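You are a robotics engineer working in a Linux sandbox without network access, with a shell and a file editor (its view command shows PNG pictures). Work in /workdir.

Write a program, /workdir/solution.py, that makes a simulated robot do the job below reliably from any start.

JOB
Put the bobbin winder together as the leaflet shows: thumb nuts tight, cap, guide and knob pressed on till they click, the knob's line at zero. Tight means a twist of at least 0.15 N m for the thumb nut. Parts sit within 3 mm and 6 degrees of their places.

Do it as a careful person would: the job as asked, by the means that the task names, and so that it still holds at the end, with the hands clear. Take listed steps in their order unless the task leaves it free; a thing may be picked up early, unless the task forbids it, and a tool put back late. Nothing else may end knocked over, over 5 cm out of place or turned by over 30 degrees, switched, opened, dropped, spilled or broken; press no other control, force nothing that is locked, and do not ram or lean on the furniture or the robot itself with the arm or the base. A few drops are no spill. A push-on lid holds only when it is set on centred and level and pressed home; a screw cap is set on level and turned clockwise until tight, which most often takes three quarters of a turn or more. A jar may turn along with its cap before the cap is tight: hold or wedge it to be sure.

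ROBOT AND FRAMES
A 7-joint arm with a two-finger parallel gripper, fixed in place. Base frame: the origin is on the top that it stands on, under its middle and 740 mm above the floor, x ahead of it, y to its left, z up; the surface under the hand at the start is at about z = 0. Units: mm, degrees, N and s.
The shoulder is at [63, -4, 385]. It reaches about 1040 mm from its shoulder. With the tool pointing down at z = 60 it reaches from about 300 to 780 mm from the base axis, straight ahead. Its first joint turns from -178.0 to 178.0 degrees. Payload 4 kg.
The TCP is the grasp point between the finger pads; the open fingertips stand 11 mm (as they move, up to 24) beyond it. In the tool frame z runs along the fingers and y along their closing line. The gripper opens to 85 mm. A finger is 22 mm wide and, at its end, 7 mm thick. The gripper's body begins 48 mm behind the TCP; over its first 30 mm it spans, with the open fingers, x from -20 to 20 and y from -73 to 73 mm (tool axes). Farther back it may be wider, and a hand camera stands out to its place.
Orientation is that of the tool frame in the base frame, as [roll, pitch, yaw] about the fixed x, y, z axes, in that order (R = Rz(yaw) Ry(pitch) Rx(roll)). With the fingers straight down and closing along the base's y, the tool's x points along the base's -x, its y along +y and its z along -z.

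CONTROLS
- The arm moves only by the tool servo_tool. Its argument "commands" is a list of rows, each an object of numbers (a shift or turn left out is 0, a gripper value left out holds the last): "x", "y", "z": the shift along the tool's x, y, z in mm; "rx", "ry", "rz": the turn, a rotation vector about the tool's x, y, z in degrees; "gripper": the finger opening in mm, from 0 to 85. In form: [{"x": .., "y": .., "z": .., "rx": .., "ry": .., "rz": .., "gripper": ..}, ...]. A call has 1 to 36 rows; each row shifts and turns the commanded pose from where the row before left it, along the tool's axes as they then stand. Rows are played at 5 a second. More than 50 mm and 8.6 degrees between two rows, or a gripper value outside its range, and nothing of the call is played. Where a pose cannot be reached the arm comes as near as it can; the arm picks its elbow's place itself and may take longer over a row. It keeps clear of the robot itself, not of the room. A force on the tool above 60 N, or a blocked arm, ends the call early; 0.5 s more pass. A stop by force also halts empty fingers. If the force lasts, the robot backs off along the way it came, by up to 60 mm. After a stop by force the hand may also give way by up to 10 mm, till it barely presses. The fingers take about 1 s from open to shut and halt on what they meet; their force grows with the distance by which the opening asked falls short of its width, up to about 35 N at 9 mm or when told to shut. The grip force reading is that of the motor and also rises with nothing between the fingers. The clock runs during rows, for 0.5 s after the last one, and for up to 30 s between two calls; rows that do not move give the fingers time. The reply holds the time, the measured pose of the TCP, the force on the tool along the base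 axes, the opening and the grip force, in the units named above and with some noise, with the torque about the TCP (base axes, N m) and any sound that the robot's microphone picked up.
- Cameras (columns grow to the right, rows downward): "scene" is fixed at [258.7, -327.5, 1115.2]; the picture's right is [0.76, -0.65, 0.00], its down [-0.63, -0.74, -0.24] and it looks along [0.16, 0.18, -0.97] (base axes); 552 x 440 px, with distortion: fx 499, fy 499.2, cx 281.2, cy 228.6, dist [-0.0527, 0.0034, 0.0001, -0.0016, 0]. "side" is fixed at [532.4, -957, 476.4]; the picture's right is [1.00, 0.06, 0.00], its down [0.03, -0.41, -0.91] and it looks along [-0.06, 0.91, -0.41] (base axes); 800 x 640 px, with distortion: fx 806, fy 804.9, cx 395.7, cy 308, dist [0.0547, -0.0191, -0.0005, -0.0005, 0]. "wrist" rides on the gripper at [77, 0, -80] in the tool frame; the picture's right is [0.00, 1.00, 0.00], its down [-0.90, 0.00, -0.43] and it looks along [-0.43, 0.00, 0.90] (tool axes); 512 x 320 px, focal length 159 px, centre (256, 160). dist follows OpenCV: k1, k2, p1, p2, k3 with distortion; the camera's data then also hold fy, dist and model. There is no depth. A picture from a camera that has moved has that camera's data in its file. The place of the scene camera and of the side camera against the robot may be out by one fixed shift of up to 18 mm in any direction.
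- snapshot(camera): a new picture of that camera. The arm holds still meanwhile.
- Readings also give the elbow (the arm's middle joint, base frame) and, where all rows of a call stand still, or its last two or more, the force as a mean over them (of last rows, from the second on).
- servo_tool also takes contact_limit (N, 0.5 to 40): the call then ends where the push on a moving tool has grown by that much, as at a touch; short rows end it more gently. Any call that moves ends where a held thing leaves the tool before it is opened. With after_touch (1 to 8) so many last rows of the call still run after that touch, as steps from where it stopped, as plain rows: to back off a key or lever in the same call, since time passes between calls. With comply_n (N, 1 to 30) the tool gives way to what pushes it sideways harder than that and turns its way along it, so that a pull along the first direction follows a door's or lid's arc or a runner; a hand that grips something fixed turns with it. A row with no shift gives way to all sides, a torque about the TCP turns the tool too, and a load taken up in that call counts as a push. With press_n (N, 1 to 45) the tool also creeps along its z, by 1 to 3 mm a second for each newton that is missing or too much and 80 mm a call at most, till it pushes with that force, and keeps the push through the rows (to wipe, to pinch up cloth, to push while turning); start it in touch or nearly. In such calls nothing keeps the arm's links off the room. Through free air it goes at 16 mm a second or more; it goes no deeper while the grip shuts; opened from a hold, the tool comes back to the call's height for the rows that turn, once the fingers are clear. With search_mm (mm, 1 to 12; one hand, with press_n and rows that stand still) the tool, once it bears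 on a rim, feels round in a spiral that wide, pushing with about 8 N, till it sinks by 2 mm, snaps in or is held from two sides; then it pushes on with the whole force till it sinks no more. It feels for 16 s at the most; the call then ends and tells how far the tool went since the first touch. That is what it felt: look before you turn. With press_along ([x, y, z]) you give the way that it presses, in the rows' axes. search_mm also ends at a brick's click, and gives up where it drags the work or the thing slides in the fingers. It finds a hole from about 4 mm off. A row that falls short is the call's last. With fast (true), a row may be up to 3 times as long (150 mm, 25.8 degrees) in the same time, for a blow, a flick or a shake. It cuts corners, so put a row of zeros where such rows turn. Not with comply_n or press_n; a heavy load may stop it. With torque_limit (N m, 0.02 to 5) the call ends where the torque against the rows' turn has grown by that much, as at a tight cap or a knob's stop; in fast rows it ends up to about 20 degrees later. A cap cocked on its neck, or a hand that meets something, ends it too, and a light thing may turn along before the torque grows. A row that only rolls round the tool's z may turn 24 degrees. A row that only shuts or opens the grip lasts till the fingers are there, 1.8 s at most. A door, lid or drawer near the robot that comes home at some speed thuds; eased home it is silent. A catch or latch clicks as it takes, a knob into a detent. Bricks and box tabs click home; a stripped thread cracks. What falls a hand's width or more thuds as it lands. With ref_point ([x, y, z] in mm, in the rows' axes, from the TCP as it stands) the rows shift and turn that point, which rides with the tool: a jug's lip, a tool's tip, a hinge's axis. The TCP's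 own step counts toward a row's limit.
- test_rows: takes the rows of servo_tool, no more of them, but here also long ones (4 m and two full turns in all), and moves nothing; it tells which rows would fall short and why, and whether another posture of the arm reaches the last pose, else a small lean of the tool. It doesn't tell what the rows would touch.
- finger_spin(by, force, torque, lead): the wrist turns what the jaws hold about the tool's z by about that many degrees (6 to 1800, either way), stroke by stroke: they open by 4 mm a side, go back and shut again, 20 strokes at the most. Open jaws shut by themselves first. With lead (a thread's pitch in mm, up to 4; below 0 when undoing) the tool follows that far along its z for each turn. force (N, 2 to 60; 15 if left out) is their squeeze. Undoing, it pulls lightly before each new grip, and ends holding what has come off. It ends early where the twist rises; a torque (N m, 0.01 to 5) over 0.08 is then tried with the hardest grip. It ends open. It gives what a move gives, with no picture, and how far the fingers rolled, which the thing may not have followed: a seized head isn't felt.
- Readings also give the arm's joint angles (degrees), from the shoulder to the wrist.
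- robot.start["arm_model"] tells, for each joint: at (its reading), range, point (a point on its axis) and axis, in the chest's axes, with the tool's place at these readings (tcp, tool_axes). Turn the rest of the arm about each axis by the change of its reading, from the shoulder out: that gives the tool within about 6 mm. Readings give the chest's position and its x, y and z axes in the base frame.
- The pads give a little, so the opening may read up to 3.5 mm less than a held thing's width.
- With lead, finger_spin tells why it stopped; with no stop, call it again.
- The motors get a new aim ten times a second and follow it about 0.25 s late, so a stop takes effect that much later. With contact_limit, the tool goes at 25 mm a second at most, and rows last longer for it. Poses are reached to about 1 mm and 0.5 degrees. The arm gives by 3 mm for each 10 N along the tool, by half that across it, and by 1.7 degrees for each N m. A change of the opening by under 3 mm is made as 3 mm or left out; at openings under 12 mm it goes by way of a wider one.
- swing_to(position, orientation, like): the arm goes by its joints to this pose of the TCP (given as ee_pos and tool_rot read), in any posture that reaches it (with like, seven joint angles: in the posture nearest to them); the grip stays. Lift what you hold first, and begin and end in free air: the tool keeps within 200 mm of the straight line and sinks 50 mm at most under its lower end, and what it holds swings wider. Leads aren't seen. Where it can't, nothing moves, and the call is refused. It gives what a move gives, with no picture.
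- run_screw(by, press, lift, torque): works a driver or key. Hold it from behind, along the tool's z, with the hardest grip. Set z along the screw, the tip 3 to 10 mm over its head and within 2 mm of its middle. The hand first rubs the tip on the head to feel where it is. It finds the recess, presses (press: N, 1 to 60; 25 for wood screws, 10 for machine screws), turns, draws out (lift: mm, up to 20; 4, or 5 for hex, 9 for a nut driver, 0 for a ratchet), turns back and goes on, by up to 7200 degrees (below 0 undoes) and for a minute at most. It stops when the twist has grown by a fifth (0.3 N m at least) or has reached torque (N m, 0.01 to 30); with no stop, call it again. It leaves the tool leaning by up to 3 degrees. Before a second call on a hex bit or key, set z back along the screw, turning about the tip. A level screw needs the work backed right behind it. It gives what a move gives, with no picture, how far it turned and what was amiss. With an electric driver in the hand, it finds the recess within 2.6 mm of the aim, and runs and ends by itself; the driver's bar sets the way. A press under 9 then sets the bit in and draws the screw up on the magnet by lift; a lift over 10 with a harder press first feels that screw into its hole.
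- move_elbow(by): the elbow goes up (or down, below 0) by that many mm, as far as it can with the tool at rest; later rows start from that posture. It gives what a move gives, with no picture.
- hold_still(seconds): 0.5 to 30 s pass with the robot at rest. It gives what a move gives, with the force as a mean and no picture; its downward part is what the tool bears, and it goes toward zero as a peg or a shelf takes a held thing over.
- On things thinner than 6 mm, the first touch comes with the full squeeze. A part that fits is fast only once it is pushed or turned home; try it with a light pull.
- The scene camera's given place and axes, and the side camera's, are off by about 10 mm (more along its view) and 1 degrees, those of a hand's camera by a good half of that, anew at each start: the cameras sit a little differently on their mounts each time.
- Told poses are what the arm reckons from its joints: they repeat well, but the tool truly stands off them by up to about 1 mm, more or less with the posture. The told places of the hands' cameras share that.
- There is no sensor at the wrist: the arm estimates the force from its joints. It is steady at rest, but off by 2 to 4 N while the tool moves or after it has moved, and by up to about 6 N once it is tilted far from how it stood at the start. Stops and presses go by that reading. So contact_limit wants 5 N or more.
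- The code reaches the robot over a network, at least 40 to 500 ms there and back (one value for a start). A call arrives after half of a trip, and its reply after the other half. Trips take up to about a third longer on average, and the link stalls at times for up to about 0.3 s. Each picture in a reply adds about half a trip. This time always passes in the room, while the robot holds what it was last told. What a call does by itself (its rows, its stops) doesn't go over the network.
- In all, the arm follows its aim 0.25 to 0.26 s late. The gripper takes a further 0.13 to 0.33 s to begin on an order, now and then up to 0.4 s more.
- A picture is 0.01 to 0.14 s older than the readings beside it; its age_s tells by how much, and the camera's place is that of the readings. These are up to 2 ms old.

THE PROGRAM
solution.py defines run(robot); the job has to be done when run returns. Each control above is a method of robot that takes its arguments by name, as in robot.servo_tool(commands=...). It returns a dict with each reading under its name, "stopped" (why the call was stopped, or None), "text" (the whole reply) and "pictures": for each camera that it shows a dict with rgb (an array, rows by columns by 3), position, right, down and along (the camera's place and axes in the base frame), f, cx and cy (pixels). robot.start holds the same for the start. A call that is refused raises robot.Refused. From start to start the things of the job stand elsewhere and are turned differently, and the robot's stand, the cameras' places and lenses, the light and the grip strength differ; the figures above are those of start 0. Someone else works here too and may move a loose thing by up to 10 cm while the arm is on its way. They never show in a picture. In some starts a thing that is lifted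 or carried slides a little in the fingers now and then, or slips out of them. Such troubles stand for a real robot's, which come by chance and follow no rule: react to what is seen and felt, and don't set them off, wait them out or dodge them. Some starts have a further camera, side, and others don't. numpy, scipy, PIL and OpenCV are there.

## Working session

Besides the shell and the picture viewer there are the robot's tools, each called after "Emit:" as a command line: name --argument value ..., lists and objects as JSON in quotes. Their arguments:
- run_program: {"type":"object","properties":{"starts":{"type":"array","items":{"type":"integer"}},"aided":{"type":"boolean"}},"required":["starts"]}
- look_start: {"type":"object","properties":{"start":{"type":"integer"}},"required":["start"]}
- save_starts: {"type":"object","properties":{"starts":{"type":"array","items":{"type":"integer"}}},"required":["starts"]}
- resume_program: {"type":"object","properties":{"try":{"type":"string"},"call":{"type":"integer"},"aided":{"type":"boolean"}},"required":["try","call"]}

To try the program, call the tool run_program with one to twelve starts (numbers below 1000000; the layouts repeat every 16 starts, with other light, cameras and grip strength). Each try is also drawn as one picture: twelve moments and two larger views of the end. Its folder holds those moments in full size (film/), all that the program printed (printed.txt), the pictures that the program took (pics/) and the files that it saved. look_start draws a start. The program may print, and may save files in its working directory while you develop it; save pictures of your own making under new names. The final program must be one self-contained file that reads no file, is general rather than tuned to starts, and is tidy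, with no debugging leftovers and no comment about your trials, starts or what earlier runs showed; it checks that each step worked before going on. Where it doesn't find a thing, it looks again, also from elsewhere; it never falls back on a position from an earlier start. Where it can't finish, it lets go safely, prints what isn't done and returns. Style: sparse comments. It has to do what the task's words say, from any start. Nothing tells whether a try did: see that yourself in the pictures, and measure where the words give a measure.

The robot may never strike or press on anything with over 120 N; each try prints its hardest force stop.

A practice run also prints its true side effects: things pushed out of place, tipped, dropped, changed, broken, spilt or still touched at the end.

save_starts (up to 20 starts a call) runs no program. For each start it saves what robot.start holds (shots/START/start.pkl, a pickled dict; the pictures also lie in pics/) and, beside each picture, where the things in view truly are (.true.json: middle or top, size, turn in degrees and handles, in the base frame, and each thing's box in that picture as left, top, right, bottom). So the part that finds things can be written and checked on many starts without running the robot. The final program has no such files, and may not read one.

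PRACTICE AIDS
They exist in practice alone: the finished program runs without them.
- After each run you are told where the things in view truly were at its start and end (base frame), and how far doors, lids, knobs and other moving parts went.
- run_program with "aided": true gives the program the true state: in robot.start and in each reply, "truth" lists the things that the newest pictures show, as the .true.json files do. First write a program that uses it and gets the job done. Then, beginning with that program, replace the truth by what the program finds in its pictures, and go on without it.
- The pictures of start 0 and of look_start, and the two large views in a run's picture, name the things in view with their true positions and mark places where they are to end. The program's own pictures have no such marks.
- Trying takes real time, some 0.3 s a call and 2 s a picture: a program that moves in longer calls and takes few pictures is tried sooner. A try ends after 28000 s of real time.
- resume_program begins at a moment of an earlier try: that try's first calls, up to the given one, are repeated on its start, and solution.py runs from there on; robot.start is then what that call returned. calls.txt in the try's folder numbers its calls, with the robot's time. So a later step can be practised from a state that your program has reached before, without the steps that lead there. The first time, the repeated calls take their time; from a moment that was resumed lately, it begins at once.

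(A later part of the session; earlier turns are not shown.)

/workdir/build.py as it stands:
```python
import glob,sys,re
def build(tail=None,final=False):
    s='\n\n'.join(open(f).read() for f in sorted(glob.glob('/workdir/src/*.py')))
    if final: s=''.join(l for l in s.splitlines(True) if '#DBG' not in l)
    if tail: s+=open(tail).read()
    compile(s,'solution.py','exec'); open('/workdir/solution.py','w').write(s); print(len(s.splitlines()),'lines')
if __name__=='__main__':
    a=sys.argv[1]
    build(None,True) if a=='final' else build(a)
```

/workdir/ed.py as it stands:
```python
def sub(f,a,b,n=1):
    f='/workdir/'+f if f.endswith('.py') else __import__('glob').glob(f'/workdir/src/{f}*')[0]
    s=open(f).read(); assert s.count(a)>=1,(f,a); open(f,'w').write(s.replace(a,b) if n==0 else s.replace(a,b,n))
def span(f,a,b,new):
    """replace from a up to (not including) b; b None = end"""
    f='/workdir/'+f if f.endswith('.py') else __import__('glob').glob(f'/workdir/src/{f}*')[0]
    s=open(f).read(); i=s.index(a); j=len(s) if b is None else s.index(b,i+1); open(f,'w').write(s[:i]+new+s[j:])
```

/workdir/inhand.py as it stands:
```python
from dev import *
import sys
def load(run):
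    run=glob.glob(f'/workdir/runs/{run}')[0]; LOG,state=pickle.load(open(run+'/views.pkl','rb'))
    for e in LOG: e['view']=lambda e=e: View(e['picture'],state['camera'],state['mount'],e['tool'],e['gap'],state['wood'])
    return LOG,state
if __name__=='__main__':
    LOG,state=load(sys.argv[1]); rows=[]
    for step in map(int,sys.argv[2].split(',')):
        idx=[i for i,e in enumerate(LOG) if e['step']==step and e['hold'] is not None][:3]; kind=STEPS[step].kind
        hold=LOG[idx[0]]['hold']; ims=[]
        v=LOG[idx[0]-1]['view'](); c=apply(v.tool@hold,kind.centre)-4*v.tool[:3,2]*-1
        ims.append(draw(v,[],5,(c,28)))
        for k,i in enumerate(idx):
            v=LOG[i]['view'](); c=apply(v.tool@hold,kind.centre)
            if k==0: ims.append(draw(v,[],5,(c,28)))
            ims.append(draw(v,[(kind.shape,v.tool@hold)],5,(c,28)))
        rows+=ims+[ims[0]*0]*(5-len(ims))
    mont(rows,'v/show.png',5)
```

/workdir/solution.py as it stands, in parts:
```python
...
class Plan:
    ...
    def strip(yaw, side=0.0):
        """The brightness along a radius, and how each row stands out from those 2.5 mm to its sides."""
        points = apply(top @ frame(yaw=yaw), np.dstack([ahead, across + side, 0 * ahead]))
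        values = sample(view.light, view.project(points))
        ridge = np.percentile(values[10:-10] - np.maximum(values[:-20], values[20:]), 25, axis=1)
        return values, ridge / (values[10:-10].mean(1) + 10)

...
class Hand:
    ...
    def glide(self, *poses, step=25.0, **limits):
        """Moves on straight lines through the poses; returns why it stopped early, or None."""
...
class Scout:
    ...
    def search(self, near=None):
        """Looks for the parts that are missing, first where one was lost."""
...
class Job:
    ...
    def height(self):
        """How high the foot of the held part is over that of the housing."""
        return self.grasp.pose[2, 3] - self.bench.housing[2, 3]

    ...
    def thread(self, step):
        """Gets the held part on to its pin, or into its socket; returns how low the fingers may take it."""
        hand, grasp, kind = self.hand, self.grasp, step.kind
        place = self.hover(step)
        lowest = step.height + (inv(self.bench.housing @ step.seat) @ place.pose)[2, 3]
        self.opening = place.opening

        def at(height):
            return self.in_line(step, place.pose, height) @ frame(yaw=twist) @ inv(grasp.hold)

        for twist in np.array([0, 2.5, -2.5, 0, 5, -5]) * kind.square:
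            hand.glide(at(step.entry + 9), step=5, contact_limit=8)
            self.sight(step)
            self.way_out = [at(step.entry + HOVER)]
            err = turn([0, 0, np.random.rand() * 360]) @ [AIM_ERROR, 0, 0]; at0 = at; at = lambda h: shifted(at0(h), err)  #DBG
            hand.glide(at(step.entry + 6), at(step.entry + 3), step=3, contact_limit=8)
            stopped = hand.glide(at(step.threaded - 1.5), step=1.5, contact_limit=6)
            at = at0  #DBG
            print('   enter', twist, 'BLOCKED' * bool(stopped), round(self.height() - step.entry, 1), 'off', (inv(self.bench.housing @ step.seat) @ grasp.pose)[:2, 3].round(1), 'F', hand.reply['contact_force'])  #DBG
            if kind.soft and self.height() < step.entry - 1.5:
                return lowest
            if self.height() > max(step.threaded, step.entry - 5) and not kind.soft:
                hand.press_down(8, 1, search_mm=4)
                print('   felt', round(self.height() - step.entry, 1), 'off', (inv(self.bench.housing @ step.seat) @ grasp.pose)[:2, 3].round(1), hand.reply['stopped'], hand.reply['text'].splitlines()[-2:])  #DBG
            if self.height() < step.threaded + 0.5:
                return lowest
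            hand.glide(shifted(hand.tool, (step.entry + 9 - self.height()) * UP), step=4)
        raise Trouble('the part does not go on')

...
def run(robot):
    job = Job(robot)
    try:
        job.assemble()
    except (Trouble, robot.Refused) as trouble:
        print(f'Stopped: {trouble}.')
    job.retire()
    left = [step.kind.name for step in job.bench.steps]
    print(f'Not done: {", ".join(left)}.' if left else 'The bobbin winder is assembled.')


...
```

```bash
cd /workdir && python build.py final && cat src/b_shapes.py src/d_vision.py | grep -v '#DBG'
```

```text
2425 lines
# ---------------------------------------------------------------- shapes

class Piece:
    """A convex solid between two level rings. edges: 'all', 'outline', 'top outline' or 'none'."""

    def __init__(self, low, high, smooth, edges):
        self.low, self.high, self.smooth, self.edges = low, high, smooth, edges
        sides = np.cross(np.roll(low + high, -1, 0) - low - high, high - low)
        self.normals = np.vstack([sides / norm(sides, axis=1)[:, None], -UP, UP])
        self.offsets = (self.normals * np.vstack([low, low[0], high[0]])).sum(1)
        self.middle = (low + high).mean(0) / 2
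        self.radius = norm(np.vstack([low, high]) - self.middle, axis=1).max()
        self.above = self.below = None

    def segments(self, eye):
        """The edges that show from eye, as starts, ends and whether they lie on the outline."""
        front = self.normals @ eye > self.offsets
        side, before = front[:-2], np.roll(front[:-2], 1)
        top = (self.above.normals @ eye > self.above.offsets)[:-2] if self.above else front[-1]
        sharp = self.edges == 'all'
        groups = [(self.high, np.roll(self.high, -1, 0), side, top, sharp and not self.above),
                  (self.low, self.high, side, before, sharp and not self.smooth),
                  (self.low, np.roll(self.low, -1, 0), side, front[-2], sharp)]
        count = {'none': 0, 'top outline': 1}.get(self.edges, 2 if self.below else 3)
        for start, end, a, b, creases in groups[:count]:
            keep = (a | b) if creases else (a ^ b)
            yield start[keep], end[keep], (a ^ b)[keep]


def circle(radius, z, at=(0, 0), sides=32):
    angles = np.arange(sides) * 2 * np.pi / sides
    return np.c_[at[0] + radius * np.cos(angles), at[1] + radius * np.sin(angles), np.full(sides, z)]


def rectangle(x0, x1, y0, y1, z):
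    return np.array([[x0, y0, z], [x1, y0, z], [x1, y1, z], [x0, y1, z]], float)


def lathe(*profile, at=(0, 0), edges='outline'):
    """A turned solid from (radius, height) pairs, bottom first."""
    pieces = [Piece(circle(r0, z0, at), circle(r1, z1, at), True, edges)
              for (r0, z0), (r1, z1) in zip(profile, profile[1:]) if z1 > z0]
    for lower, upper in zip(pieces, pieces[1:]):
        if np.allclose(lower.high, upper.low):
            lower.above, upper.below = upper, lower
    return pieces


def box(x0, x1, y0, y1, z0, z1, edges='all'):
    return [Piece(rectangle(x0, x1, y0, y1, z0), rectangle(x0, x1, y0, y1, z1), False, edges)]


def along(starts, ends, spacing):
    """Evenly spread points on segments, with the segment that each lies on."""
    lengths = norm(ends - starts, axis=1)
    total = np.cumsum(lengths)
    marks = np.arange(spacing / 2, total[-1], spacing) if len(total) else np.zeros(0)
    index = np.searchsorted(total, marks)
    share = 1 - (total[index] - marks) / lengths[index]
    return starts[index] + share[:, None] * (ends - starts)[index], index


class Shape:
    """Convex pieces, and closed lines such as the rims of holes on their faces."""

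    def __init__(self, pieces, marks=(), spacing=4.0):
        self.pieces, self.marks, self.spacing = pieces, list(marks), spacing
        self.corners = np.vstack([ring for p in pieces for ring in (p.low, p.high)])
        self.middle = (self.corners.min(0) + self.corners.max(0)) / 2
        self.radius = norm(self.corners - self.middle, axis=1).max()
        self.bounds = np.array([[*piece.middle, piece.radius] for piece in pieces])
        self._skin = None

    def contour(self, eye, spacing):
        groups = [g for piece in self.pieces for g in piece.segments(eye)]
        groups += [(m, np.roll(m, -1, 0), np.zeros(len(m), bool)) for m in self.marks]
        starts, ends, outline = (np.concatenate(column) for column in zip(*groups))
        points, index = along(starts, ends, spacing)
        tangents = (ends - starts)[index]
        return points, tangents / norm(tangents, axis=1)[:, None], outline[index]

    def hides(self, eye, points, shrink):
        """Which points the shape hides from eye."""
        hidden = np.zeros(len(points), bool)
        rays = points - eye
        lengths = norm(rays, axis=1)[:, None]
        middles, radii = self.bounds[:, :3] - eye, self.bounds[:, 3] - min(shrink, 0)
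        ahead = np.clip(rays @ middles.T / lengths, 0, lengths)
        close = (middles ** 2).sum(1) - 2 * ahead * (rays @ middles.T) / lengths + ahead ** 2 < radii ** 2
        for number in np.nonzero(close.any(0))[0]:
            piece, near = self.pieces[number], np.nonzero(close[:, number] & ~hidden)[0]
            rate = rays[near] @ piece.normals.T
            cut = (piece.offsets - shrink - piece.normals @ eye) / np.where(rate == 0, 1e-9, rate)
            enter = np.where(rate < 0, cut, 0).max(1)
            hidden[near] = enter < np.minimum(np.where(rate >= 0, cut, 1).min(1), 1)
        return hidden

    def skin(self):
        """Points spread over the surface, for checks of clearance."""
        if self._skin is None:
            points = []
            for p in self.pieces:
                centre = p.high.mean(0)
                rings = [p.low + (p.high - p.low) * s for s in self._steps(norm(p.high[0] - p.low[0]))]
                rings += [p.high + (centre - p.high) * s for s in self._steps(norm(p.high[0] - centre))[1:-1]]
                points += [along(r, np.roll(r, -1, 0), self.spacing)[0] for r in rings]
                points += [] if p.smooth else [p.low, p.high]
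            self._skin = np.vstack(points)
        return self._skin

    def _steps(self, length):
        return np.linspace(0, 1, int(length / self.spacing) + 2)


def fingertip(gap):
    """How far the fingertips stand beyond the TCP at this opening."""
    return np.sqrt(57.1 ** 2 - (gap / 2 - 4.9) ** 2) - 32.2


def hand_boxes(gap):
    """Fingers first, then linkage, body and cameras, as x0, x1, y0, y1, z0, z1 in the tool frame."""
    tip, y, wide = fingertip(gap), gap / 2, 58 + 0.18 * gap
    side = [(-11, 11, y, y + 7, tip - 38, tip), (-9, 9, y + 6, y + 14, tip - 44, tip - 6),
            (-14, 14, y + 1, y + 27, tip - 58, tip - 39),
            (-19, 19, min(y - 2, 10), max(y + 29, wide - 9), -66, tip - 52)]
    boxes = [b for x0, x1, y0, y1, z0, z1 in side
             for b in ((x0, x1, y0, y1, z0, z1), (x0, x1, -y1, -y0, z0, z1))]
    return np.array(boxes + [(-20, 20, -22, 22, -70, -48), (-21, 21, -wide, wide, -98, -62),
                             (-38, 38, -40, 40, -200, -88), (-57, -36, -22, 22, -124, -77),
                             (36, 99, -14, 14, -122, -79), (30, 85, -48, 48, -168, -130)], float)
# ---------------------------------------------------------------- pictures

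def camera_pose(picture):
    axes = np.stack([picture['right'], picture['down'], picture['along']], 1)
    return frame(picture['position'], Rotation.from_matrix(axes).as_matrix())


def sample(image, pixels, border=cv2.BORDER_REPLICATE):
    flat = pixels.reshape(-1, 2).astype(np.float32)
    width = 1024
    grid = np.resize(flat, (len(flat) // width + 1, width, 2))
    values = cv2.remap(image, grid, None, cv2.INTER_LINEAR, borderMode=border)
    return values.reshape(-1, *image.shape[2:])[:len(flat)].reshape(pixels.shape[:-1] + image.shape[2:])


def tint_of(rgb):
    """Red and blue against green, which light and shade leave nearly alone."""
    logs = np.log(cv2.GaussianBlur(np.asarray(rgb)[..., :3].astype(np.float32), (0, 0), 0.8) + 8)
    return np.stack([logs[..., 0] - logs[..., 1], logs[..., 2] - logs[..., 1]], -1)


class View:
    """A picture from the hand's camera; tints are taken against that of the bench."""

    def __init__(self, picture, camera, mount, tool, gap, wood):
        self.told = tool @ camera
        self.pose = self.told @ mount
        self.tool, self.gap = tool, gap
        self.focal, self.centre = picture['f'], np.array([picture['cx'], picture['cy']]) - 0.5
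        self.rgb = np.asarray(picture['rgb'])[..., :3].astype(np.float32)
        self.size = np.array(self.rgb.shape[1::-1])
        self.smooth = cv2.GaussianBlur(self.rgb, (0, 0), 0.5)
        self.tint, self.light = tint_of(self.rgb) - np.float32(wood), self.smooth.mean(-1)
        deeper, across = self.tint @ np.float32([0.45, -0.89]), self.tint @ np.float32([0.89, 0.45])
        self.wood = np.hypot(np.where(deeper > 0, deeper / 0.19, deeper / 0.11), across / 0.095) < 1
        self.colours = {}
        self.hand = Shape([piece for bounds in hand_boxes(gap)[:10] for piece in box(*bounds)])
        self.covered = cv2.dilate(self.mask([(self.hand, tool)]), np.ones((5, 5))) > 0

    def mask(self, things):
        image = np.zeros(self.light.shape, np.uint8)
        for shape, pose in things:
            for piece in shape.pieces:
                corners = self.project(apply(pose, np.vstack([piece.low, piece.high])))
                cv2.fillConvexPoly(image, cv2.convexHull((corners * 8).round().astype(np.int32)), 1, shift=3)
        return image

    def coloured(self, name):
        if not self.colours:
            red, blue, wood = self.tint[..., 0], self.tint[..., 1], self.wood.astype(np.float32)
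            usual = np.median(self.light[self.wood]) if self.wood.any() else self.light.mean()
            near, weight = (cv2.blur(image, (41, 41)) for image in (self.light * wood, wood))
            light = self.light * (weight + 0.01) / (near + 0.01 * usual)
            plain = (blue > 0.13) & (blue < 0.45) & (red > -0.3) & (red < 0.1)
            green = self.smooth[..., 1]
            self.colours = {'red': (red > 0.27) & (blue > -0.12), 'green': (red < -0.27) & (blue < 0.33),
                            'blue': (blue > 0.45) & (red < -0.12), 'purple': (blue > 0.42) & (red > -0.08),
                            'yellow': (blue < -0.27) | ((light > 1.3) & (blue < 0.1) & ~self.wood),
                            'black': plain & (light < 0.62), 'grey': plain & (light > 0.45),
                            'white': plain & (light > 0.85), 'plain': plain,
                            'glare': green > max(0.91 * green.max(), 190)}
        return self.colours[name]

    def share(self, mask, points):
        return sample(mask.astype(np.float32), self.project(points)).mean()

    def moved(self, tool):
        """The same camera with the hand elsewhere, to tell what it would show."""
        view = copy.copy(self)
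        view.pose, view.tool = tool @ inv(self.tool) @ self.pose, tool
        return view

    def cutout(self):
        """The same view with no edges but those of the bare bench."""
        view = copy.copy(self)
        view.smooth = cv2.GaussianBlur(self.wood.astype(np.float32), (0, 0), 1)[..., None] * np.float32([60, 60])
        return view

    @property
    def eye(self):
        return self.pose[:3, 3]

    def project(self, points):
        local = (points - self.eye) @ self.pose[:3, :3]
        return local[..., :2] / np.maximum(local[..., 2:], 1.0) * self.focal + self.centre

    def on_level(self, pixels, z):
        """Where the rays through these pixels meet the level z."""
        flat = (np.asarray(pixels, float) - self.centre) / self.focal
        rays = np.concatenate([flat, np.ones_like(flat[..., :1])], -1) @ self.pose[:3, :3].T
        return self.eye + rays * (z - self.eye[2]) / np.minimum(rays[..., 2:], -1e-3)

    def grain(self, point):
        """The size of a pixel at this point."""
        return max((point - self.eye) @ self.pose[:3, 2], 1.0) / self.focal

    def shows(self, points, others=(), border=3, shrink=-1.5):
        pixels = self.project(points)
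        seen = ((pixels > border) & (pixels < self.size - 1 - border)).all(-1)
        columns, rows = pixels[seen].round().astype(int).T
        hand = [(self.hand, self.tool)] if self.covered[rows, columns].any() else []
        for shape, pose in [*hand, *others]:
            back, index = inv(pose), np.nonzero(seen)[0]
            if len(index):
                seen[index] = ~shape.hides(apply(back, self.eye), apply(back, points[index]), shrink)
        return seen


class Outline:
    """The visible edges of a shape in one view."""

    def __init__(self, view, shape, pose, others=(), step=1.5):
        self.view = view
        eye = apply(inv(pose), view.eye)
        points, tangents, outer = shape.contour(eye, step * view.grain(apply(pose, shape.middle)))
        clear = ~shape.hides(eye, points, 0.12)
        points, tangents, outer = points[clear], tangents[clear], outer[clear]
        seen = view.shows(apply(pose, points), others)
        self.share = seen.mean() if len(seen) else 0.0
        self.points, self.outer = points[seen], outer[seen]
        run = self.pixels(pose, tangents[seen] * 0.1) - self.pixels(pose)
        self.normals = run[:, ::-1] * [1, -1] / np.maximum(norm(run, axis=1), 1e-9)[:, None]

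    def pixels(self, pose, offset=0.0):
        return self.view.project(apply(pose, self.points + offset))

    def gradient(self, pixels, normals, half):
        """The slope of the picture across these points, and its brightness there."""
        a, b = (sample(self.view.smooth, pixels + s * normals) for s in (half, -half))
        return norm(a - b, axis=-1) / (2 * half), norm(a + b, axis=-1) / 2 + 40

    def strength(self, poses, half):
        """For each pose, how well edges in the picture back each point up, summed."""
        points = np.einsum('kij,nj->kni', poses[:, :3, :3], self.points) + poses[:, None, :3, 3]
        value = np.divide(*self.gradient(self.view.project(points), self.normals, half))
        return (value / (value + 0.054 / half)).sum(1)

    def find(self, pose, reach):
        """The nearest strong edge across each point: its pixel and a weight, 0 where there is none."""
        offsets = np.arange(-reach - 0.5, reach + 0.51, 0.25)
        base = self.pixels(pose)
        normals = self.normals[:, None]
        value, brightness = self.gradient(base[:, None] + offsets[:, None] * normals, normals, 0.6)
        middle, contrast = value[:, 2:-2], (value / brightness)[:, 2:-2]
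        peaks = (middle >= value[:, 1:-3]) & (middle >= value[:, 3:-1]) & (contrast > 0.025)
        liked = peaks * contrast * np.exp(-(offsets[2:-2] / reach) ** 2)
        rows, best = np.arange(len(base)), liked.argmax(1) + 2
        left, top, right = (value[rows, best + k] for k in (-2, 0, 2))
        fine = np.clip(0.25 * (right - left) / np.maximum(2 * top - left - right, 1e-6), -0.3, 0.3)
        found = (peaks * contrast)[rows, best - 2]
        return base + (offsets[best] + fine)[:, None] * self.normals, found / (found + 0.06)

    def misses(self, pose, targets):
        return ((self.pixels(pose) - targets) * self.normals).sum(1)


def agreement(weights, misses):
    """The share of the edges that were found where they should be."""
    return np.mean(np.minimum(weights / 0.5, 1) * np.exp(-(misses / 0.7) ** 2)) if len(weights) else 0.0


def outer_agreement(view, shape, pose):
    line = Outline(view, shape, pose)
    if not line.outer.any():
        return 0.0
    targets, weights = line.find(pose, 1)
    return agreement(weights[line.outer], line.misses(pose, targets)[line.outer])


def outlines(views, shape, pose, others=(), step=1.5):
    found = [Outline(view, shape, pose, others, step) for view in views]
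    return [outline for outline in found if len(outline.points) >= 4]


def best_shift(views, shape, pose, shifts, others=(), step=2.5, half=0.9):
    """The shift that lays the shape's edges best on those of the pictures, and its score."""
    lines = outlines(views, shape, pose, others, step)
    if not lines:
        return pose, 0.0
    poses = np.repeat(pose[None], len(shifts), 0)
    poses[:, :3, 3] += shifts
    score = sum(line.strength(poses, half) for line in lines) / sum(len(line.points) for line in lines)
    return poses[score.argmax()], score.max()


def level_grid(reach, step):
    ticks = np.arange(-(reach // step), reach // step + 1) * step
    return np.array([(x, y, 0) for x in ticks for y in ticks if np.hypot(x, y) <= reach + 1e-6])


def refine(views, shape, pose, slack, others=(), reaches=(2.5, 1.5, 1, 1), axes=np.eye(3), step=1.5,
           pivot=(0, 0, 0)):
    """Fits the pose to the pictures' edges; slack is the leeway of its six freedoms along axes.

    Returns the pose and its agreement with the edges.
    """
    basis = np.kron(np.eye(2), axes) * np.asarray(slack, float)
    start, back = pose @ frame(pivot), inv(frame(pivot))
    state, quality, lines = np.zeros(6), 0.0, []
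    for number, reach in enumerate(reaches):
        if number < 2:
            lines = outlines(views, shape, pose, others, step)
        if not lines:
            break
        targets, weights = zip(*(line.find(pose, reach) for line in lines))
        weight = np.concatenate(weights)

        def misses(values):
            moved = nudged(start, basis @ values) @ back
            return np.concatenate([line.misses(moved, t) for line, t in zip(lines, targets)])

        miss = misses(state)
        slope = np.stack([(misses(state + d) - miss) / 0.01 if s else 0 * miss
                          for d, s in zip(np.eye(6) * 0.01, slack)], 1)
        change = np.zeros(6)
        for _ in range(4):
            w = 2 * weight / (1 + ((miss + slope @ change) / (0.35 * reach)) ** 2)
            change = -np.linalg.solve(slope.T @ (w[:, None] * slope) + np.eye(6), slope.T @ (w * miss) + state)
        state = state + change
        pose = nudged(start, basis @ state) @ back
        quality = agreement(weight, miss + slope @ change)
    return pose, quality


def track(views, shape, pose, others, least):
    """Fits a big thing that stands on the bench, seeking ever wider if it has moved; None if that fails."""
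    middle = frame(shape.middle)
    grain, best = views[0].grain(apply(pose, shape.middle)), None
    for reach, spacing, swing in ((0, 1, 0), (16, 2, 3), (120, 5, 30)):
        guesses = [best_shift(views, shape, pose @ middle @ frame(yaw=yaw) @ inv(middle), level_grid(reach, spacing),
                              others, 2 + spacing, max(0.6 * spacing / grain, 0.9))
                   for yaw in range(-swing, swing + 1, 3)]
        found = max(guesses, key=lambda guess: guess[1])[0]
        if reach:
            found = refine(views, shape, found, (4, 4, 0, 0, 0, 2), others, (4, 3, 2), step=3, pivot=shape.middle)[0]
        found, quality = refine(views, shape, found, (1.5, 1.5, 0.6, 0, 0, 0.5), others, step=2, pivot=shape.middle)
        if quality > least:
            best, least = found, quality + 0.1
            if quality > 0.55:
                break
    return best
```

```bash
cd /workdir && cat src/i_grasps.py | grep -v '#DBG'; cat ck.py | head -40
```

```text
# ---------------------------------------------------------------- planning grasps

BACK_OFF, HOVER = 75.0, 25.0


def backed(tool, distance):
    return tool @ frame([0, 0, -distance])


def tip_corners(rotation, gap):
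    """The corners of a fingertip about the TCP, the lower one first."""
    corners = np.array([[-11, 0, fingertip(gap)], [11, 0, fingertip(gap)]]) @ rotation.T
    return corners[np.argsort(corners[:, 2].round(6), kind='stable')]


def level_grasp(width, height, tilt):
    """The tool's pose, camera toward +x, with its fingertips down to the origin of a thing that rises so high."""
    rotation = pointing_down(0, tilt)
    slant, rise = np.radians(max(abs(tilt), 0.01)), 0.75 * min(height, 16) if height > 3 else 0.5
    ahead = min(rise / np.tan(slant), 22 / np.cos(slant) - rise * np.tan(slant))
    offset = (ahead - rise * np.tan(slant)) / 2 * (1 if tilt >= 0 else -1)
    return frame([-offset, 0, 0] - tip_corners(rotation, width)[0], rotation)


def raising_grasp(kind, tilt):
    """The tool's pose about an upright part such that it can also lie on the side away from the fingers."""
    rotation = pointing_down(0, tilt)
    low, high = tip_corners(rotation, kind.width)
    reach = min(kind.width / 2 - 1.5, 8) * np.sign(tilt)
    return frame([reach - high[0], 0, max(kind.tips, 1.5) - low[2]], rotation)


class Move:
    """A pose of the tool at a part, with the ways there and back and what it all costs."""

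    def __init__(self, tool, pose, width, cost=0.0, play=15):
        self.tool, self.hold, self.width, self.cost = tool, inv(tool) @ pose, width, cost
        self.opening = min(width + play, 85)
        self.there = self.back = self.joints = self.stance = None
        self.checked = False

    @property
    def pose(self):
        return self.tool @ self.hold

    def carried(self, motion):
        """The same move at a part that has undergone this motion."""
        move = copy.copy(self)
        move.tool = motion @ self.tool
        move.there, move.back = (([motion @ pose for pose in way[0]], *way[1:]) for way in (self.there, self.back))
        return move


class Planner:
    """Finds ways to take a part and to set it down. With fine, it tries more and accepts less room."""

    def __init__(self, scout, part, fine=False):
        self.scout, self.arm, self.part, self.kind, self.fine = scout, scout.hand.arm, part, part.kind, fine
        self.with_part, self.without_part = scout.space(), scout.space(part)

    def carrying_picks(self, tilts, leans=(0,), shifts=(0,)):
        """Grasps with the closing line about level; leans tip that line and shifts go across it."""
        kind, pose = self.kind, self.part.pose
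        corners = apply(pose, kind.body)
        floor, height = corners[:, 2].min(), np.ptp(corners[:, 2])
        foot = np.r_[apply(pose, kind.shape.middle)[:2], floor]
        standing = abs(pose[2, 2]) > 0.98
        tips = max(kind.tips, 0.4) if self.part.on == 'nothing' else kind.tips
        tips = tips if standing else max(1.5, height / 2 - 8)
        all_round = standing and not kind.square
        first = heading(pose[:, 0 if standing else 2])
        moves = []
        for side in first + np.arange(0, 360, (5 if self.fine else 15) if all_round else 90):
            place = frame(foot, yaw=side)
            width = kind.width if all_round else np.ptp(corners @ place[:3, 1])
            if not kind.square and abs(place[:3, 1] @ pose[:3, 2]) < 0.1:
                width = kind.width
            held = pose @ frame(yaw=(side - first) * np.sign(pose[2, 2])) if all_round and not kind.period else pose
            for tilt, lean, shift in itertools.product(tilts, (0,) if all_round else leans, shifts):
                play = 25 if height > 60 else 9 if lean or self.fine or self.part.flat else 15
                deepest = max(tips - 1, 0.4) + ((width + play) / 2 + 7) * abs(np.sin(np.radians(lean)))
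                if width > 70 or lean and deepest > height / 2 - 1:
                    continue
                grasp = (frame([shift, 0, deepest if lean else tips], turn([lean, 0, 0]))
                         @ level_grasp(width, height - tips, tilt))
                cost = 0.012 * abs(tilt) + 0.008 * max(-tilt, 0) + 0.1 * abs(lean) + abs(shift) / kind.shape.radius
                cost += (abs(width - kind.width) > 4) + self.part.flat * 0.15 * min(abs(tilt - 35), abs(tilt + 35) + 10)
                moves.append(Move(place @ grasp, held, width, cost, play))
        return self.with_ways(moves)

    def turning_picks(self):
        """Grasps after which a quarter turn about the closing line brings the part nearer to upright."""
        kind, picks = self.kind, []
        shifts = (0, -4, 4, -8, 8) if kind.name == 'bar' else (0,)
        for pick in self.carrying_picks((-40, -35, 45, 50, 55), shifts=shifts):
            pick.stance = turn(-90 * np.sign(pick.tool[2, 0]) * pick.tool[:3, 1]) @ pick.pose[:3, :3]
            before, after = (abs(r[2, 2]) if kind.flips else r[2, 2] for r in (pick.pose, pick.stance))
            if after > before + 0.5 and apply(kind.resting(pick.stance), kind.centre)[2] < max(kind.width, kind.height):
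                picks.append(pick)
        return picks

    def raising_picks(self):
        """Grasps of a long, lying part that also serve to stand it up."""
        kind, pose, moves = self.kind, self.part.pose, []
        if abs(pose[2, 2]) > 0.7 or kind.height < 1.5 * kind.width:
            return []
        for pose, tilt in itertools.product([pose, kind.flipped(pose)][:1 + kind.flips], (45, -45, 35, -35, 55, -55)):
            turned_pose = pose @ frame(yaw=heading(-pose[2, :2] * np.sign(tilt)))
            moves.append(Move(turned_pose @ raising_grasp(kind, tilt), pose if kind.period else turned_pose,
                              kind.width, 0.02 * abs(abs(tilt) - 45) + 0.3 * (tilt < 0), 9 if self.fine else 15))
        return self.with_ways(moves)

    def with_ways(self, picks):
        lift = 5 if self.part.on != 'rack' else 32 if self.kind.name == 'mast' else 10
        for pick in picks:
            lifted = shifted(pick.tool, lift * UP)
            pick.there = [backed(pick.tool, BACK_OFF), pick.tool], pick.opening, self.with_part
            pick.back = [pick.tool, lifted, backed(lifted, BACK_OFF)], pick.width, self.without_part
        return self.reachable(picks)

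    def places(self, hold, width, poses, rise):
        """Ways to lower the part, so held, from this far above any of the poses."""
        moves = []
        for pose in poses:
            tool = pose @ inv(hold)
            lowest = tool[2, 3] + tip_corners(tool[:3, :3], width)[0, 2]
            above = max(0, apply(pose, self.kind.shape.corners)[:, 2].min() + 0.4 - lowest) * UP
            move = Move(shifted(tool, above), shifted(pose, above), width, play=11)
            move.there = [shifted(tool, rise * UP), move.tool], width, self.without_part
            move.back = [move.tool, backed(move.tool, BACK_OFF)], move.opening, self.without_part
            moves.append(move)
        return self.reachable(moves)

    def reachable(self, moves):
        """The moves that the arm can make from end to end, cheapest first."""
        if not moves:
            return []
        joints, costs = self.arm.postures([move.tool for move in moves])
        for ends in ([move.back[0][-1] for move in moves], [move.there[0][0] for move in moves]):
            found, spare = self.arm.solve(np.array(ends), joints)
            costs[(spare < 1) | (abs(found - joints).max(1) > 50)] = np.inf
        for move, start, cost in zip(moves, found, costs):
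            gaps = [apart(move.tool, pose) for pose in self.scout.dead_ends]
            move.joints = start
            move.cost += cost + sum(3 * np.exp(-angle / 25) for distance, angle in gaps if distance < 50)
        return sorted((move for move in moves if np.isfinite(move.cost)), key=lambda move: move.cost)

    def cheapest(self, moves):
        """The cheapest move once tight clearance is charged for; None if none is free."""
        while moves:
            move = min(moves, key=lambda move: move.cost)
            if move.checked:
                return move if np.isfinite(move.cost) else None
            move.cost, move.checked = move.cost + self.tightness(move), True
        return None

    def tightness(self, move):
        room, least = np.inf, -3.5 if self.fine else 0.0
        for poses, gap, space in (move.there, move.back):
            room = min(room, space.room_along(poses, gap, least))
            if room < least:
                return np.inf
        start, space = move.there[0][0], self.without_part
        joint_points = self.arm.forward(move.joints[None])[1][0]
        wide = min(space.arm_room(start, joint_points), space.room(start, move.there[1]) + 5)
        return np.inf if wide < 0 else max(0, 1 - room / 4) ** 2 + max(0, 1 - wide / 30)

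    def fitting(self, step, hold, width):
        """The best way to fit the part, so held, or None."""
        seat = self.scout.bench.housing @ step.seat
        poses = [seat @ frame(yaw=yaw) for yaw in range(0, 360, self.kind.period or 15)]
        return self.cheapest(self.places(hold, width, poses, step.entry - step.height + HOVER))

    def direct_pick(self, step):
        """The best pick that also serves to fit the part, or None."""
        # Tilted far back, the camera no longer sees the line on the knob in the fingers.
        tilts = [tilt for tilt in self.tilts() if tilt >= -20 or self.fine or not self.kind.lined]
        picks = self.carrying_picks(tilts) if self.part.pose[2, 2] > 0.7 else self.raising_picks()
        groups = {}
        for pick in picks:
            groups.setdefault((pick.hold.round(1) + 0.0).tobytes(), []).append(pick)
        best, least = None, np.inf
        for moves in groups.values():
            pick = self.cheapest(moves) if moves[0].cost < least else None
            place = pick and pick.cost < least and self.fitting(step, pick.hold, pick.width)
            if place and pick.cost + place.cost < least:
                best, least = pick, pick.cost + place.cost
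        return best

    def tilts(self):
        return range(-42, 64, 5) if self.fine else range(-40, 61, 5 if self.part.flat else 10)

    def spinning_pick(self):
        """A grasp of a nut on its thread, as nearly along it as the arm can."""
        kind, head = self.kind, apply(self.part.pose, [0, 0, 9])
        for slant in range(0, 13, 2):
            tools = [backed(frame(head, pointing_down(yaw, tilt)), fingertip(kind.width) - 6)
                     for yaw in range(0, 360, 15) for tilt in {slant, -slant}]
            pick = self.cheapest(self.with_ways([Move(tool, self.part.pose, kind.width) for tool in tools]))
            if pick:
                return pick
        return None

    def drag(self):
        """A way to draw the part into the open with the shut fingers on its top, or None."""
        part, moves = self.part, []
        top = np.r_[part.centre[:2], 2 * part.centre[2] - apply(part.pose, self.kind.body)[:, 2].min()]
        way = self.scout.bench.open_side(part, self.arm.foot)
        for yaw, tilt, lean in itertools.product(range(0, 360, 20), (0, 20, -20, 40), (0, 20, -20)):
            rotation = pointing_down(yaw, tilt) @ turn([lean, 0, 0])
            tip = rotation @ [11 * np.sign(-tilt), 7 * np.sign(lean), fingertip(0)]
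            move = Move(frame(top - tip, rotation), part.pose, 0, 0.02 * (abs(tilt) + abs(lean)), 0)
            end = shifted(move.tool, way)
            move.there = [backed(move.tool, BACK_OFF), move.tool], 0, self.without_part
            move.back = [move.tool, end, backed(end, BACK_OFF)], 0, self.without_part
            moves.append(move)
        return self.cheapest(self.reachable(moves))

    def pick(self, step):
        """The best pick; if it has a stance, the part is first to be set down in that."""
        kind, pose = self.kind, self.part.pose
        if self.part.on == 'pin':
            return self.spinning_pick() if step.fit == 'screw' else self.cheapest(self.carrying_picks(self.tilts()))
        pick, slender = self.direct_pick(step), kind.height > 4 * kind.width
        if pick is None and pose[2, 2] < 0.7 and not slender:
            pick = self.staged(self.raising_picks(), np.eye(3)) or self.staged(self.turning_picks())
        # A short grasp reaches farther under the stand's plate.
        shifts = (0, -0.45 * min(kind.height, 16))[:1 + self.fine]
        if slender and pose[2, 2] < 0.7:
            shifts = (0, -30, 30, -55, 55)
        return pick or self.staged(self.carrying_picks(self.tilts(), range(-24, 25, 8), shifts), pose[:3, :3])

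    def staged(self, picks, stance=None):
        """The cheapest of the picks after which the part can be set down, or None."""
        for pick in itertools.islice(self.free_ones(picks), 8):
            pick.stance = pick.stance if stance is None else stance
            if any(next(moves, None) for moves in self.stagings(pick.hold, pick.width, pick.stance, 2)):
                return pick
        return None

    def free_ones(self, moves):
        while move := self.cheapest(moves):
            moves.remove(move)
            yield move

    def stagings(self, hold, width, stance, count):
        """For each of so many clear spots, the ways to set the part down there."""
        for spot in self.scout.bench.free_spots(self.arm.foot, self.part.centre, self.part)[:count]:
            poses = [self.kind.resting(turn([0, 0, yaw]) @ stance, spot) for yaw in range(0, 360, 20)]
            yield self.free_ones(self.places(hold, width, poses, 45))

    def staging(self, step, hold, width, stance):
        """A way to set the part down where it can well be taken again, or None."""
        fallback, later = None, copy.copy(self)
        later.with_part = self.without_part
        for moves in self.stagings(hold, width, stance, 6):
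            for move in itertools.islice(moves, None if self.kind.square or stance[2, 2] < 0.7 else 1):
                fallback = fallback or move
                spot = apply(move.pose, self.kind.centre) * [1, 1, 0]
                later.part = Part({self.kind: (1, self.kind.resting(move.pose[:3, :3], spot))})
                if later.direct_pick(step) or (stance[2, 2] < 0.7 and not later.raising_picks()
                                               and later.staged(later.turning_picks())):
                    return move
        return fallback
"""ck.py RUN t: call number of the checkpoint nearest t"""
import sys,glob,re
run,t=sys.argv[1],float(sys.argv[2])
T=min((float(f[-11:-4]) for f in glob.glob(f'/workdir/runs/{run}/state_*.pkl')),key=lambda a:abs(a-t))
open('/workdir/resume.txt','w').write(run)
L=[l for l in open(f'/workdir/runs/{run}/calls.txt') if 'hold_still' in l]
f=lambda l:float(re.search(r'(\d+\.?\d*) s',l)[1])
print(T,min(L,key=lambda l:abs(f(l)-T)).strip()[:80])
```

```bash
cd /workdir && python - <<'E'
import ast,re,collections
s=open('solution.py').read(); t=ast.parse(s)
names=collections.Counter(re.findall(r'[A-Za-z_]\w*',s))
defs=[n.name for n in ast.walk(t) if isinstance(n,(ast.FunctionDef,ast.ClassDef))]
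print('defs once',[d for d in defs if names[d]<2])
tops=[x.id for n in t.body if isinstance(n,ast.Assign) for tg in n.targets for x in ast.walk(tg) if isinstance(x,ast.Name)]
print('consts once',[d for d in tops if names[d]<2])
attrs_set={n.attr for n in ast.walk(t) if isinstance(n,ast.Attribute) and isinstance(n.ctx,ast.Store)}
attrs_get={n.attr for n in ast.walk(t) if isinstance(n,ast.Attribute) and isinstance(n.ctx,ast.Load)}
print('attrs never read',attrs_set-attrs_get)
for f in ast.walk(t):
    if isinstance(f,ast.FunctionDef):
        st={n.id for n in ast.walk(f) if isinstance(n,ast.Name) and isinstance(n.ctx,ast.Store)}|{a.arg for a in f.args.args}
        ld={n.id for n in ast.walk(f) if isinstance(n,ast.Name) and isinstance(n.ctx,ast.Load)}
        u=st-ld-{'_','self'}
        if u: print('unused in',f.name,u)
imps=[a.asname or a.name for n in t.body if isinstance(n,(ast.Import,ast.ImportFrom)) for a in n.names]
print('imports once',[i for i in imps if names[i]<2])
print('long',[i+1 for i,l in enumerate(s.splitlines()) if len(l)>120])
import builtins
allst={n.id for n in ast.walk(t) if isinstance(n,ast.Name) and isinstance(n.ctx,ast.Store)}|{a.arg for n in ast.walk(t) if isinstance(n,ast.arguments) for a in n.args+n.kwonlyargs+[x for x in (n.vararg,n.kwarg) if x]}|set(defs)|set(imps)|set(dir(builtins))|{h.name for h in ast.walk(t) if isinstance(h,ast.ExceptHandler)}
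print('undefined',{n.id for n in ast.walk(t) if isinstance(n,ast.Name) and isinstance(n.ctx,ast.Load)}-allst)
for i,l in enumerate(s.splitlines()):
    if re.search(r'print\(|open\(|truth|DBG|#',l): print(i+1,l.strip()[:130])
E
cat sm.py kn.py
```

```text
defs once []
consts once []
attrs never read set()
unused in thread {'stopped'}
imports once []
long []
undefined set()
85 # ---------------------------------------------------------------- shapes
217 # ---------------------------------------------------------------- the winder and its surroundings
358 # ---------------------------------------------------------------- pictures
601 # ---------------------------------------------------------------- finding things
803 # Sheen turns black to grey.
862 # Colour cannot tell which way round a part lies; its hole has to.
949 # ---------------------------------------------------------------- the arm
1094 # The very tips are meant to come close to whatever bears a part.
1195 # The arm lands with some scatter, which is not to be carried into the next rows.
1212 def footprint(self):
1279 # ---------------------------------------------------------------- what is where
1469 # The rack tells the turn of what it holds better than their own outlines do.
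1473 # The mast mirrors what is round it; only the fingers can tell that it has left the rack.
1515 # A fit that reaches below the seat is that of the part's twin underneath.
1565 # ---------------------------------------------------------------- looking round
1572 self.home = hand.footprint()
1578 # A part that is lost may have fallen on to its pin.
1747 # ---------------------------------------------------------------- planning grasps
1922 # Tilted far back, the camera no longer sees the line on the knob in the fingers.
1973 # A short grasp reaches farther under the stand's plate.
2013 # ---------------------------------------------------------------- the work
2174 # The fingers ride over a thin ring that lies flat, unless they are held down.
2291 # Squeezed felt binds on the pin; eased, it slides down by itself.
2422 print(f'Stopped: {trouble}.')
2425 print(f'Not done: {", ".join(left)}.' if left else 'The bobbin winder is assembled.')
import sys,glob,re,collections,numpy as np
for run in sorted(glob.glob('/workdir/runs/'+sys.argv[1])):
    log=open(run+'/log.txt').read(); tr=open(run+'/trace.txt').read()
    c=collections.Counter(re.findall(r'TROUBLE \S+ (.{1,28})',log))
    fs=[(float(l.split()[0]),np.linalg.norm(eval(re.search(r' F (\[[^\]]*\])',l)[1]))) for l in tr.splitlines() if ' swing_to ' in l]
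    t,f=max(fs,key=lambda e:e[1])
    print(run.split('/')[-1],'T',tr.splitlines()[-1].split()[0],'swingF',round(f),'snap',len(re.findall('heard:[^\n]*(?:snap|click)',tr)),'thud',tr.count('thud'),'tight',log.count('torque asked'),dict(c),re.findall('END.*',log))
"""kn.py RUNGLOB [show]: direction of the knob's line in the later views; clicks and torque stops"""
from inhand import *
import re
ims=[]
for f in sorted(glob.glob(f'/workdir/runs/{sys.argv[1]}')):
    L,S=load(f.split('/')[-1]); H=S['housing']; top=apply(H,[*KNOB_PIN,72.6])
    others=[(KINDS[k].shape,H@p) for k,p in S['mounted'] if k!='knob']
    V=[(e,e['view']()) for e in L if e['step']>=13 and norm(e['tool'][:3,3]-top)<200]
    t13=max(e['time'] for e in L if e['step']==13)
    V=[(e,v) for e,v in V if (e['step']>13 or e['time']>=t13) and v.shows(top+level_grid(14,7),[(e_k.shape,v.tool@e['hold']) for e_k in [STEPS[min(e['step'],18)].kind] if e['hold'] is not None],shrink=0).all()]
    V=sorted(V,key=lambda ev:ev[1].grain(top)*norm(ev[1].eye-top)/(ev[1].eye-top)[2])[:6]; out=[]
    for e,v in V:
        x,y=np.meshgrid(np.arange(-16,16,.2),np.arange(16,-16,-.2))
        im=sample(v.rgb,v.project(apply(H,np.stack([x+KNOB_PIN[0],y+KNOB_PIN[1],0*x+72.6],-1)))); g=im.mean(-1)
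        zone=(x>-11)&(x<-2.5)&(abs(y)<5); w=np.maximum(g-(g[zone].max()+np.percentile(g[zone],20))/2,0)*zone
        cols=w.sum(0)>0
        if cols.sum()>25 and np.median(g[np.hypot(x,y)<11])<0.7*g[zone].max():
            yc=(w*y).sum(0)[cols]/w.sum(0)[cols]; out.append(f"{np.degrees(np.arctan(np.polyfit(x[0][cols],yc,1)[0])):.1f}@{v.grain(top):.1f}")
        ims.append(np.clip(im[...,::-1],0,255).astype(np.uint8))
    ims+=[ims[0]*0]*(6-len(V))
    log=open(f+'/log.txt').read()
    print(f.split('/')[-1],'line',' '.join(out),'clicks',len(re.findall(r'press \d+ True',log)),'tight',log.count('torque asked'))
cv2.imwrite('/workdir/v/a.png',np.vstack([np.hstack(ims[i:i+6]) for i in range(0,len(ims),6)]))
```

```bash
cd /workdir && python - <<'E'
from ed import *
sub('j',"            stopped = hand.glide(at(step.threaded - 1.5), step=1.5, contact_limit=6)\n","            hand.glide(at(step.threaded - 1.5), step=1.5, contact_limit=6)\n")
sub('j',"'BLOCKED' * bool(stopped), round(self.height() - step.entry, 1)","'BLOCKED' * bool(hand.reply['stopped']), round(self.height() - step.entry, 1)")
sub('j',"""    except (Trouble, robot.Refused) as trouble:
        print(f'Stopped: {trouble}.')
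""","""    except Exception as trouble:  # Whatever went wrong, the hand is to end empty and clear.
        print(f'Stopped: {trouble}.')
""")
E
python build.py final; cp solution.py final_a.py; ls runs/046_start153/pics | head -8; cat runs/046_start153/pics/$(ls runs/046_start153/pics | grep json | sed -n 5p); cat inhand.py
```

```text
2425 lines
000_scene.json
000_scene.png
000_side.json
000_side.png
000_wrist.json
000_wrist.png
005_wrist.json
005_wrist.png
{"position": [379.5, 329.3, 447.7], "right": [0.8616, 0.5076, -0.0011], "down": [0.5066, -0.8598, 0.0647], "along": [0.0318, -0.0563, -0.9979], "f": 159.1, "cx": 256.0, "cy": 160.0, "age_s": 0.014}from dev import *
import sys
def load(run):
    run=glob.glob(f'/workdir/runs/{run}')[0]; LOG,state=pickle.load(open(run+'/views.pkl','rb'))
    for e in LOG: e['view']=lambda e=e: View(e['picture'],state['camera'],state['mount'],e['tool'],e['gap'],state['wood'])
    return LOG,state
if __name__=='__main__':
    LOG,state=load(sys.argv[1]); rows=[]
    for step in map(int,sys.argv[2].split(',')):
        idx=[i for i,e in enumerate(LOG) if e['step']==step and e['hold'] is not None][:3]; kind=STEPS[step].kind
        hold=LOG[idx[0]]['hold']; ims=[]
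        v=LOG[idx[0]-1]['view'](); c=apply(v.tool@hold,kind.centre)-4*v.tool[:3,2]*-1
        ims.append(draw(v,[],5,(c,28)))
        for k,i in enumerate(idx):
            v=LOG[i]['view'](); c=apply(v.tool@hold,kind.centre)
            if k==0: ims.append(draw(v,[],5,(c,28)))
            ims.append(draw(v,[(kind.shape,v.tool@hold)],5,(c,28)))
        rows+=ims+[ims[0]*0]*(5-len(ims))
    mont(rows,'v/show.png',5)
```

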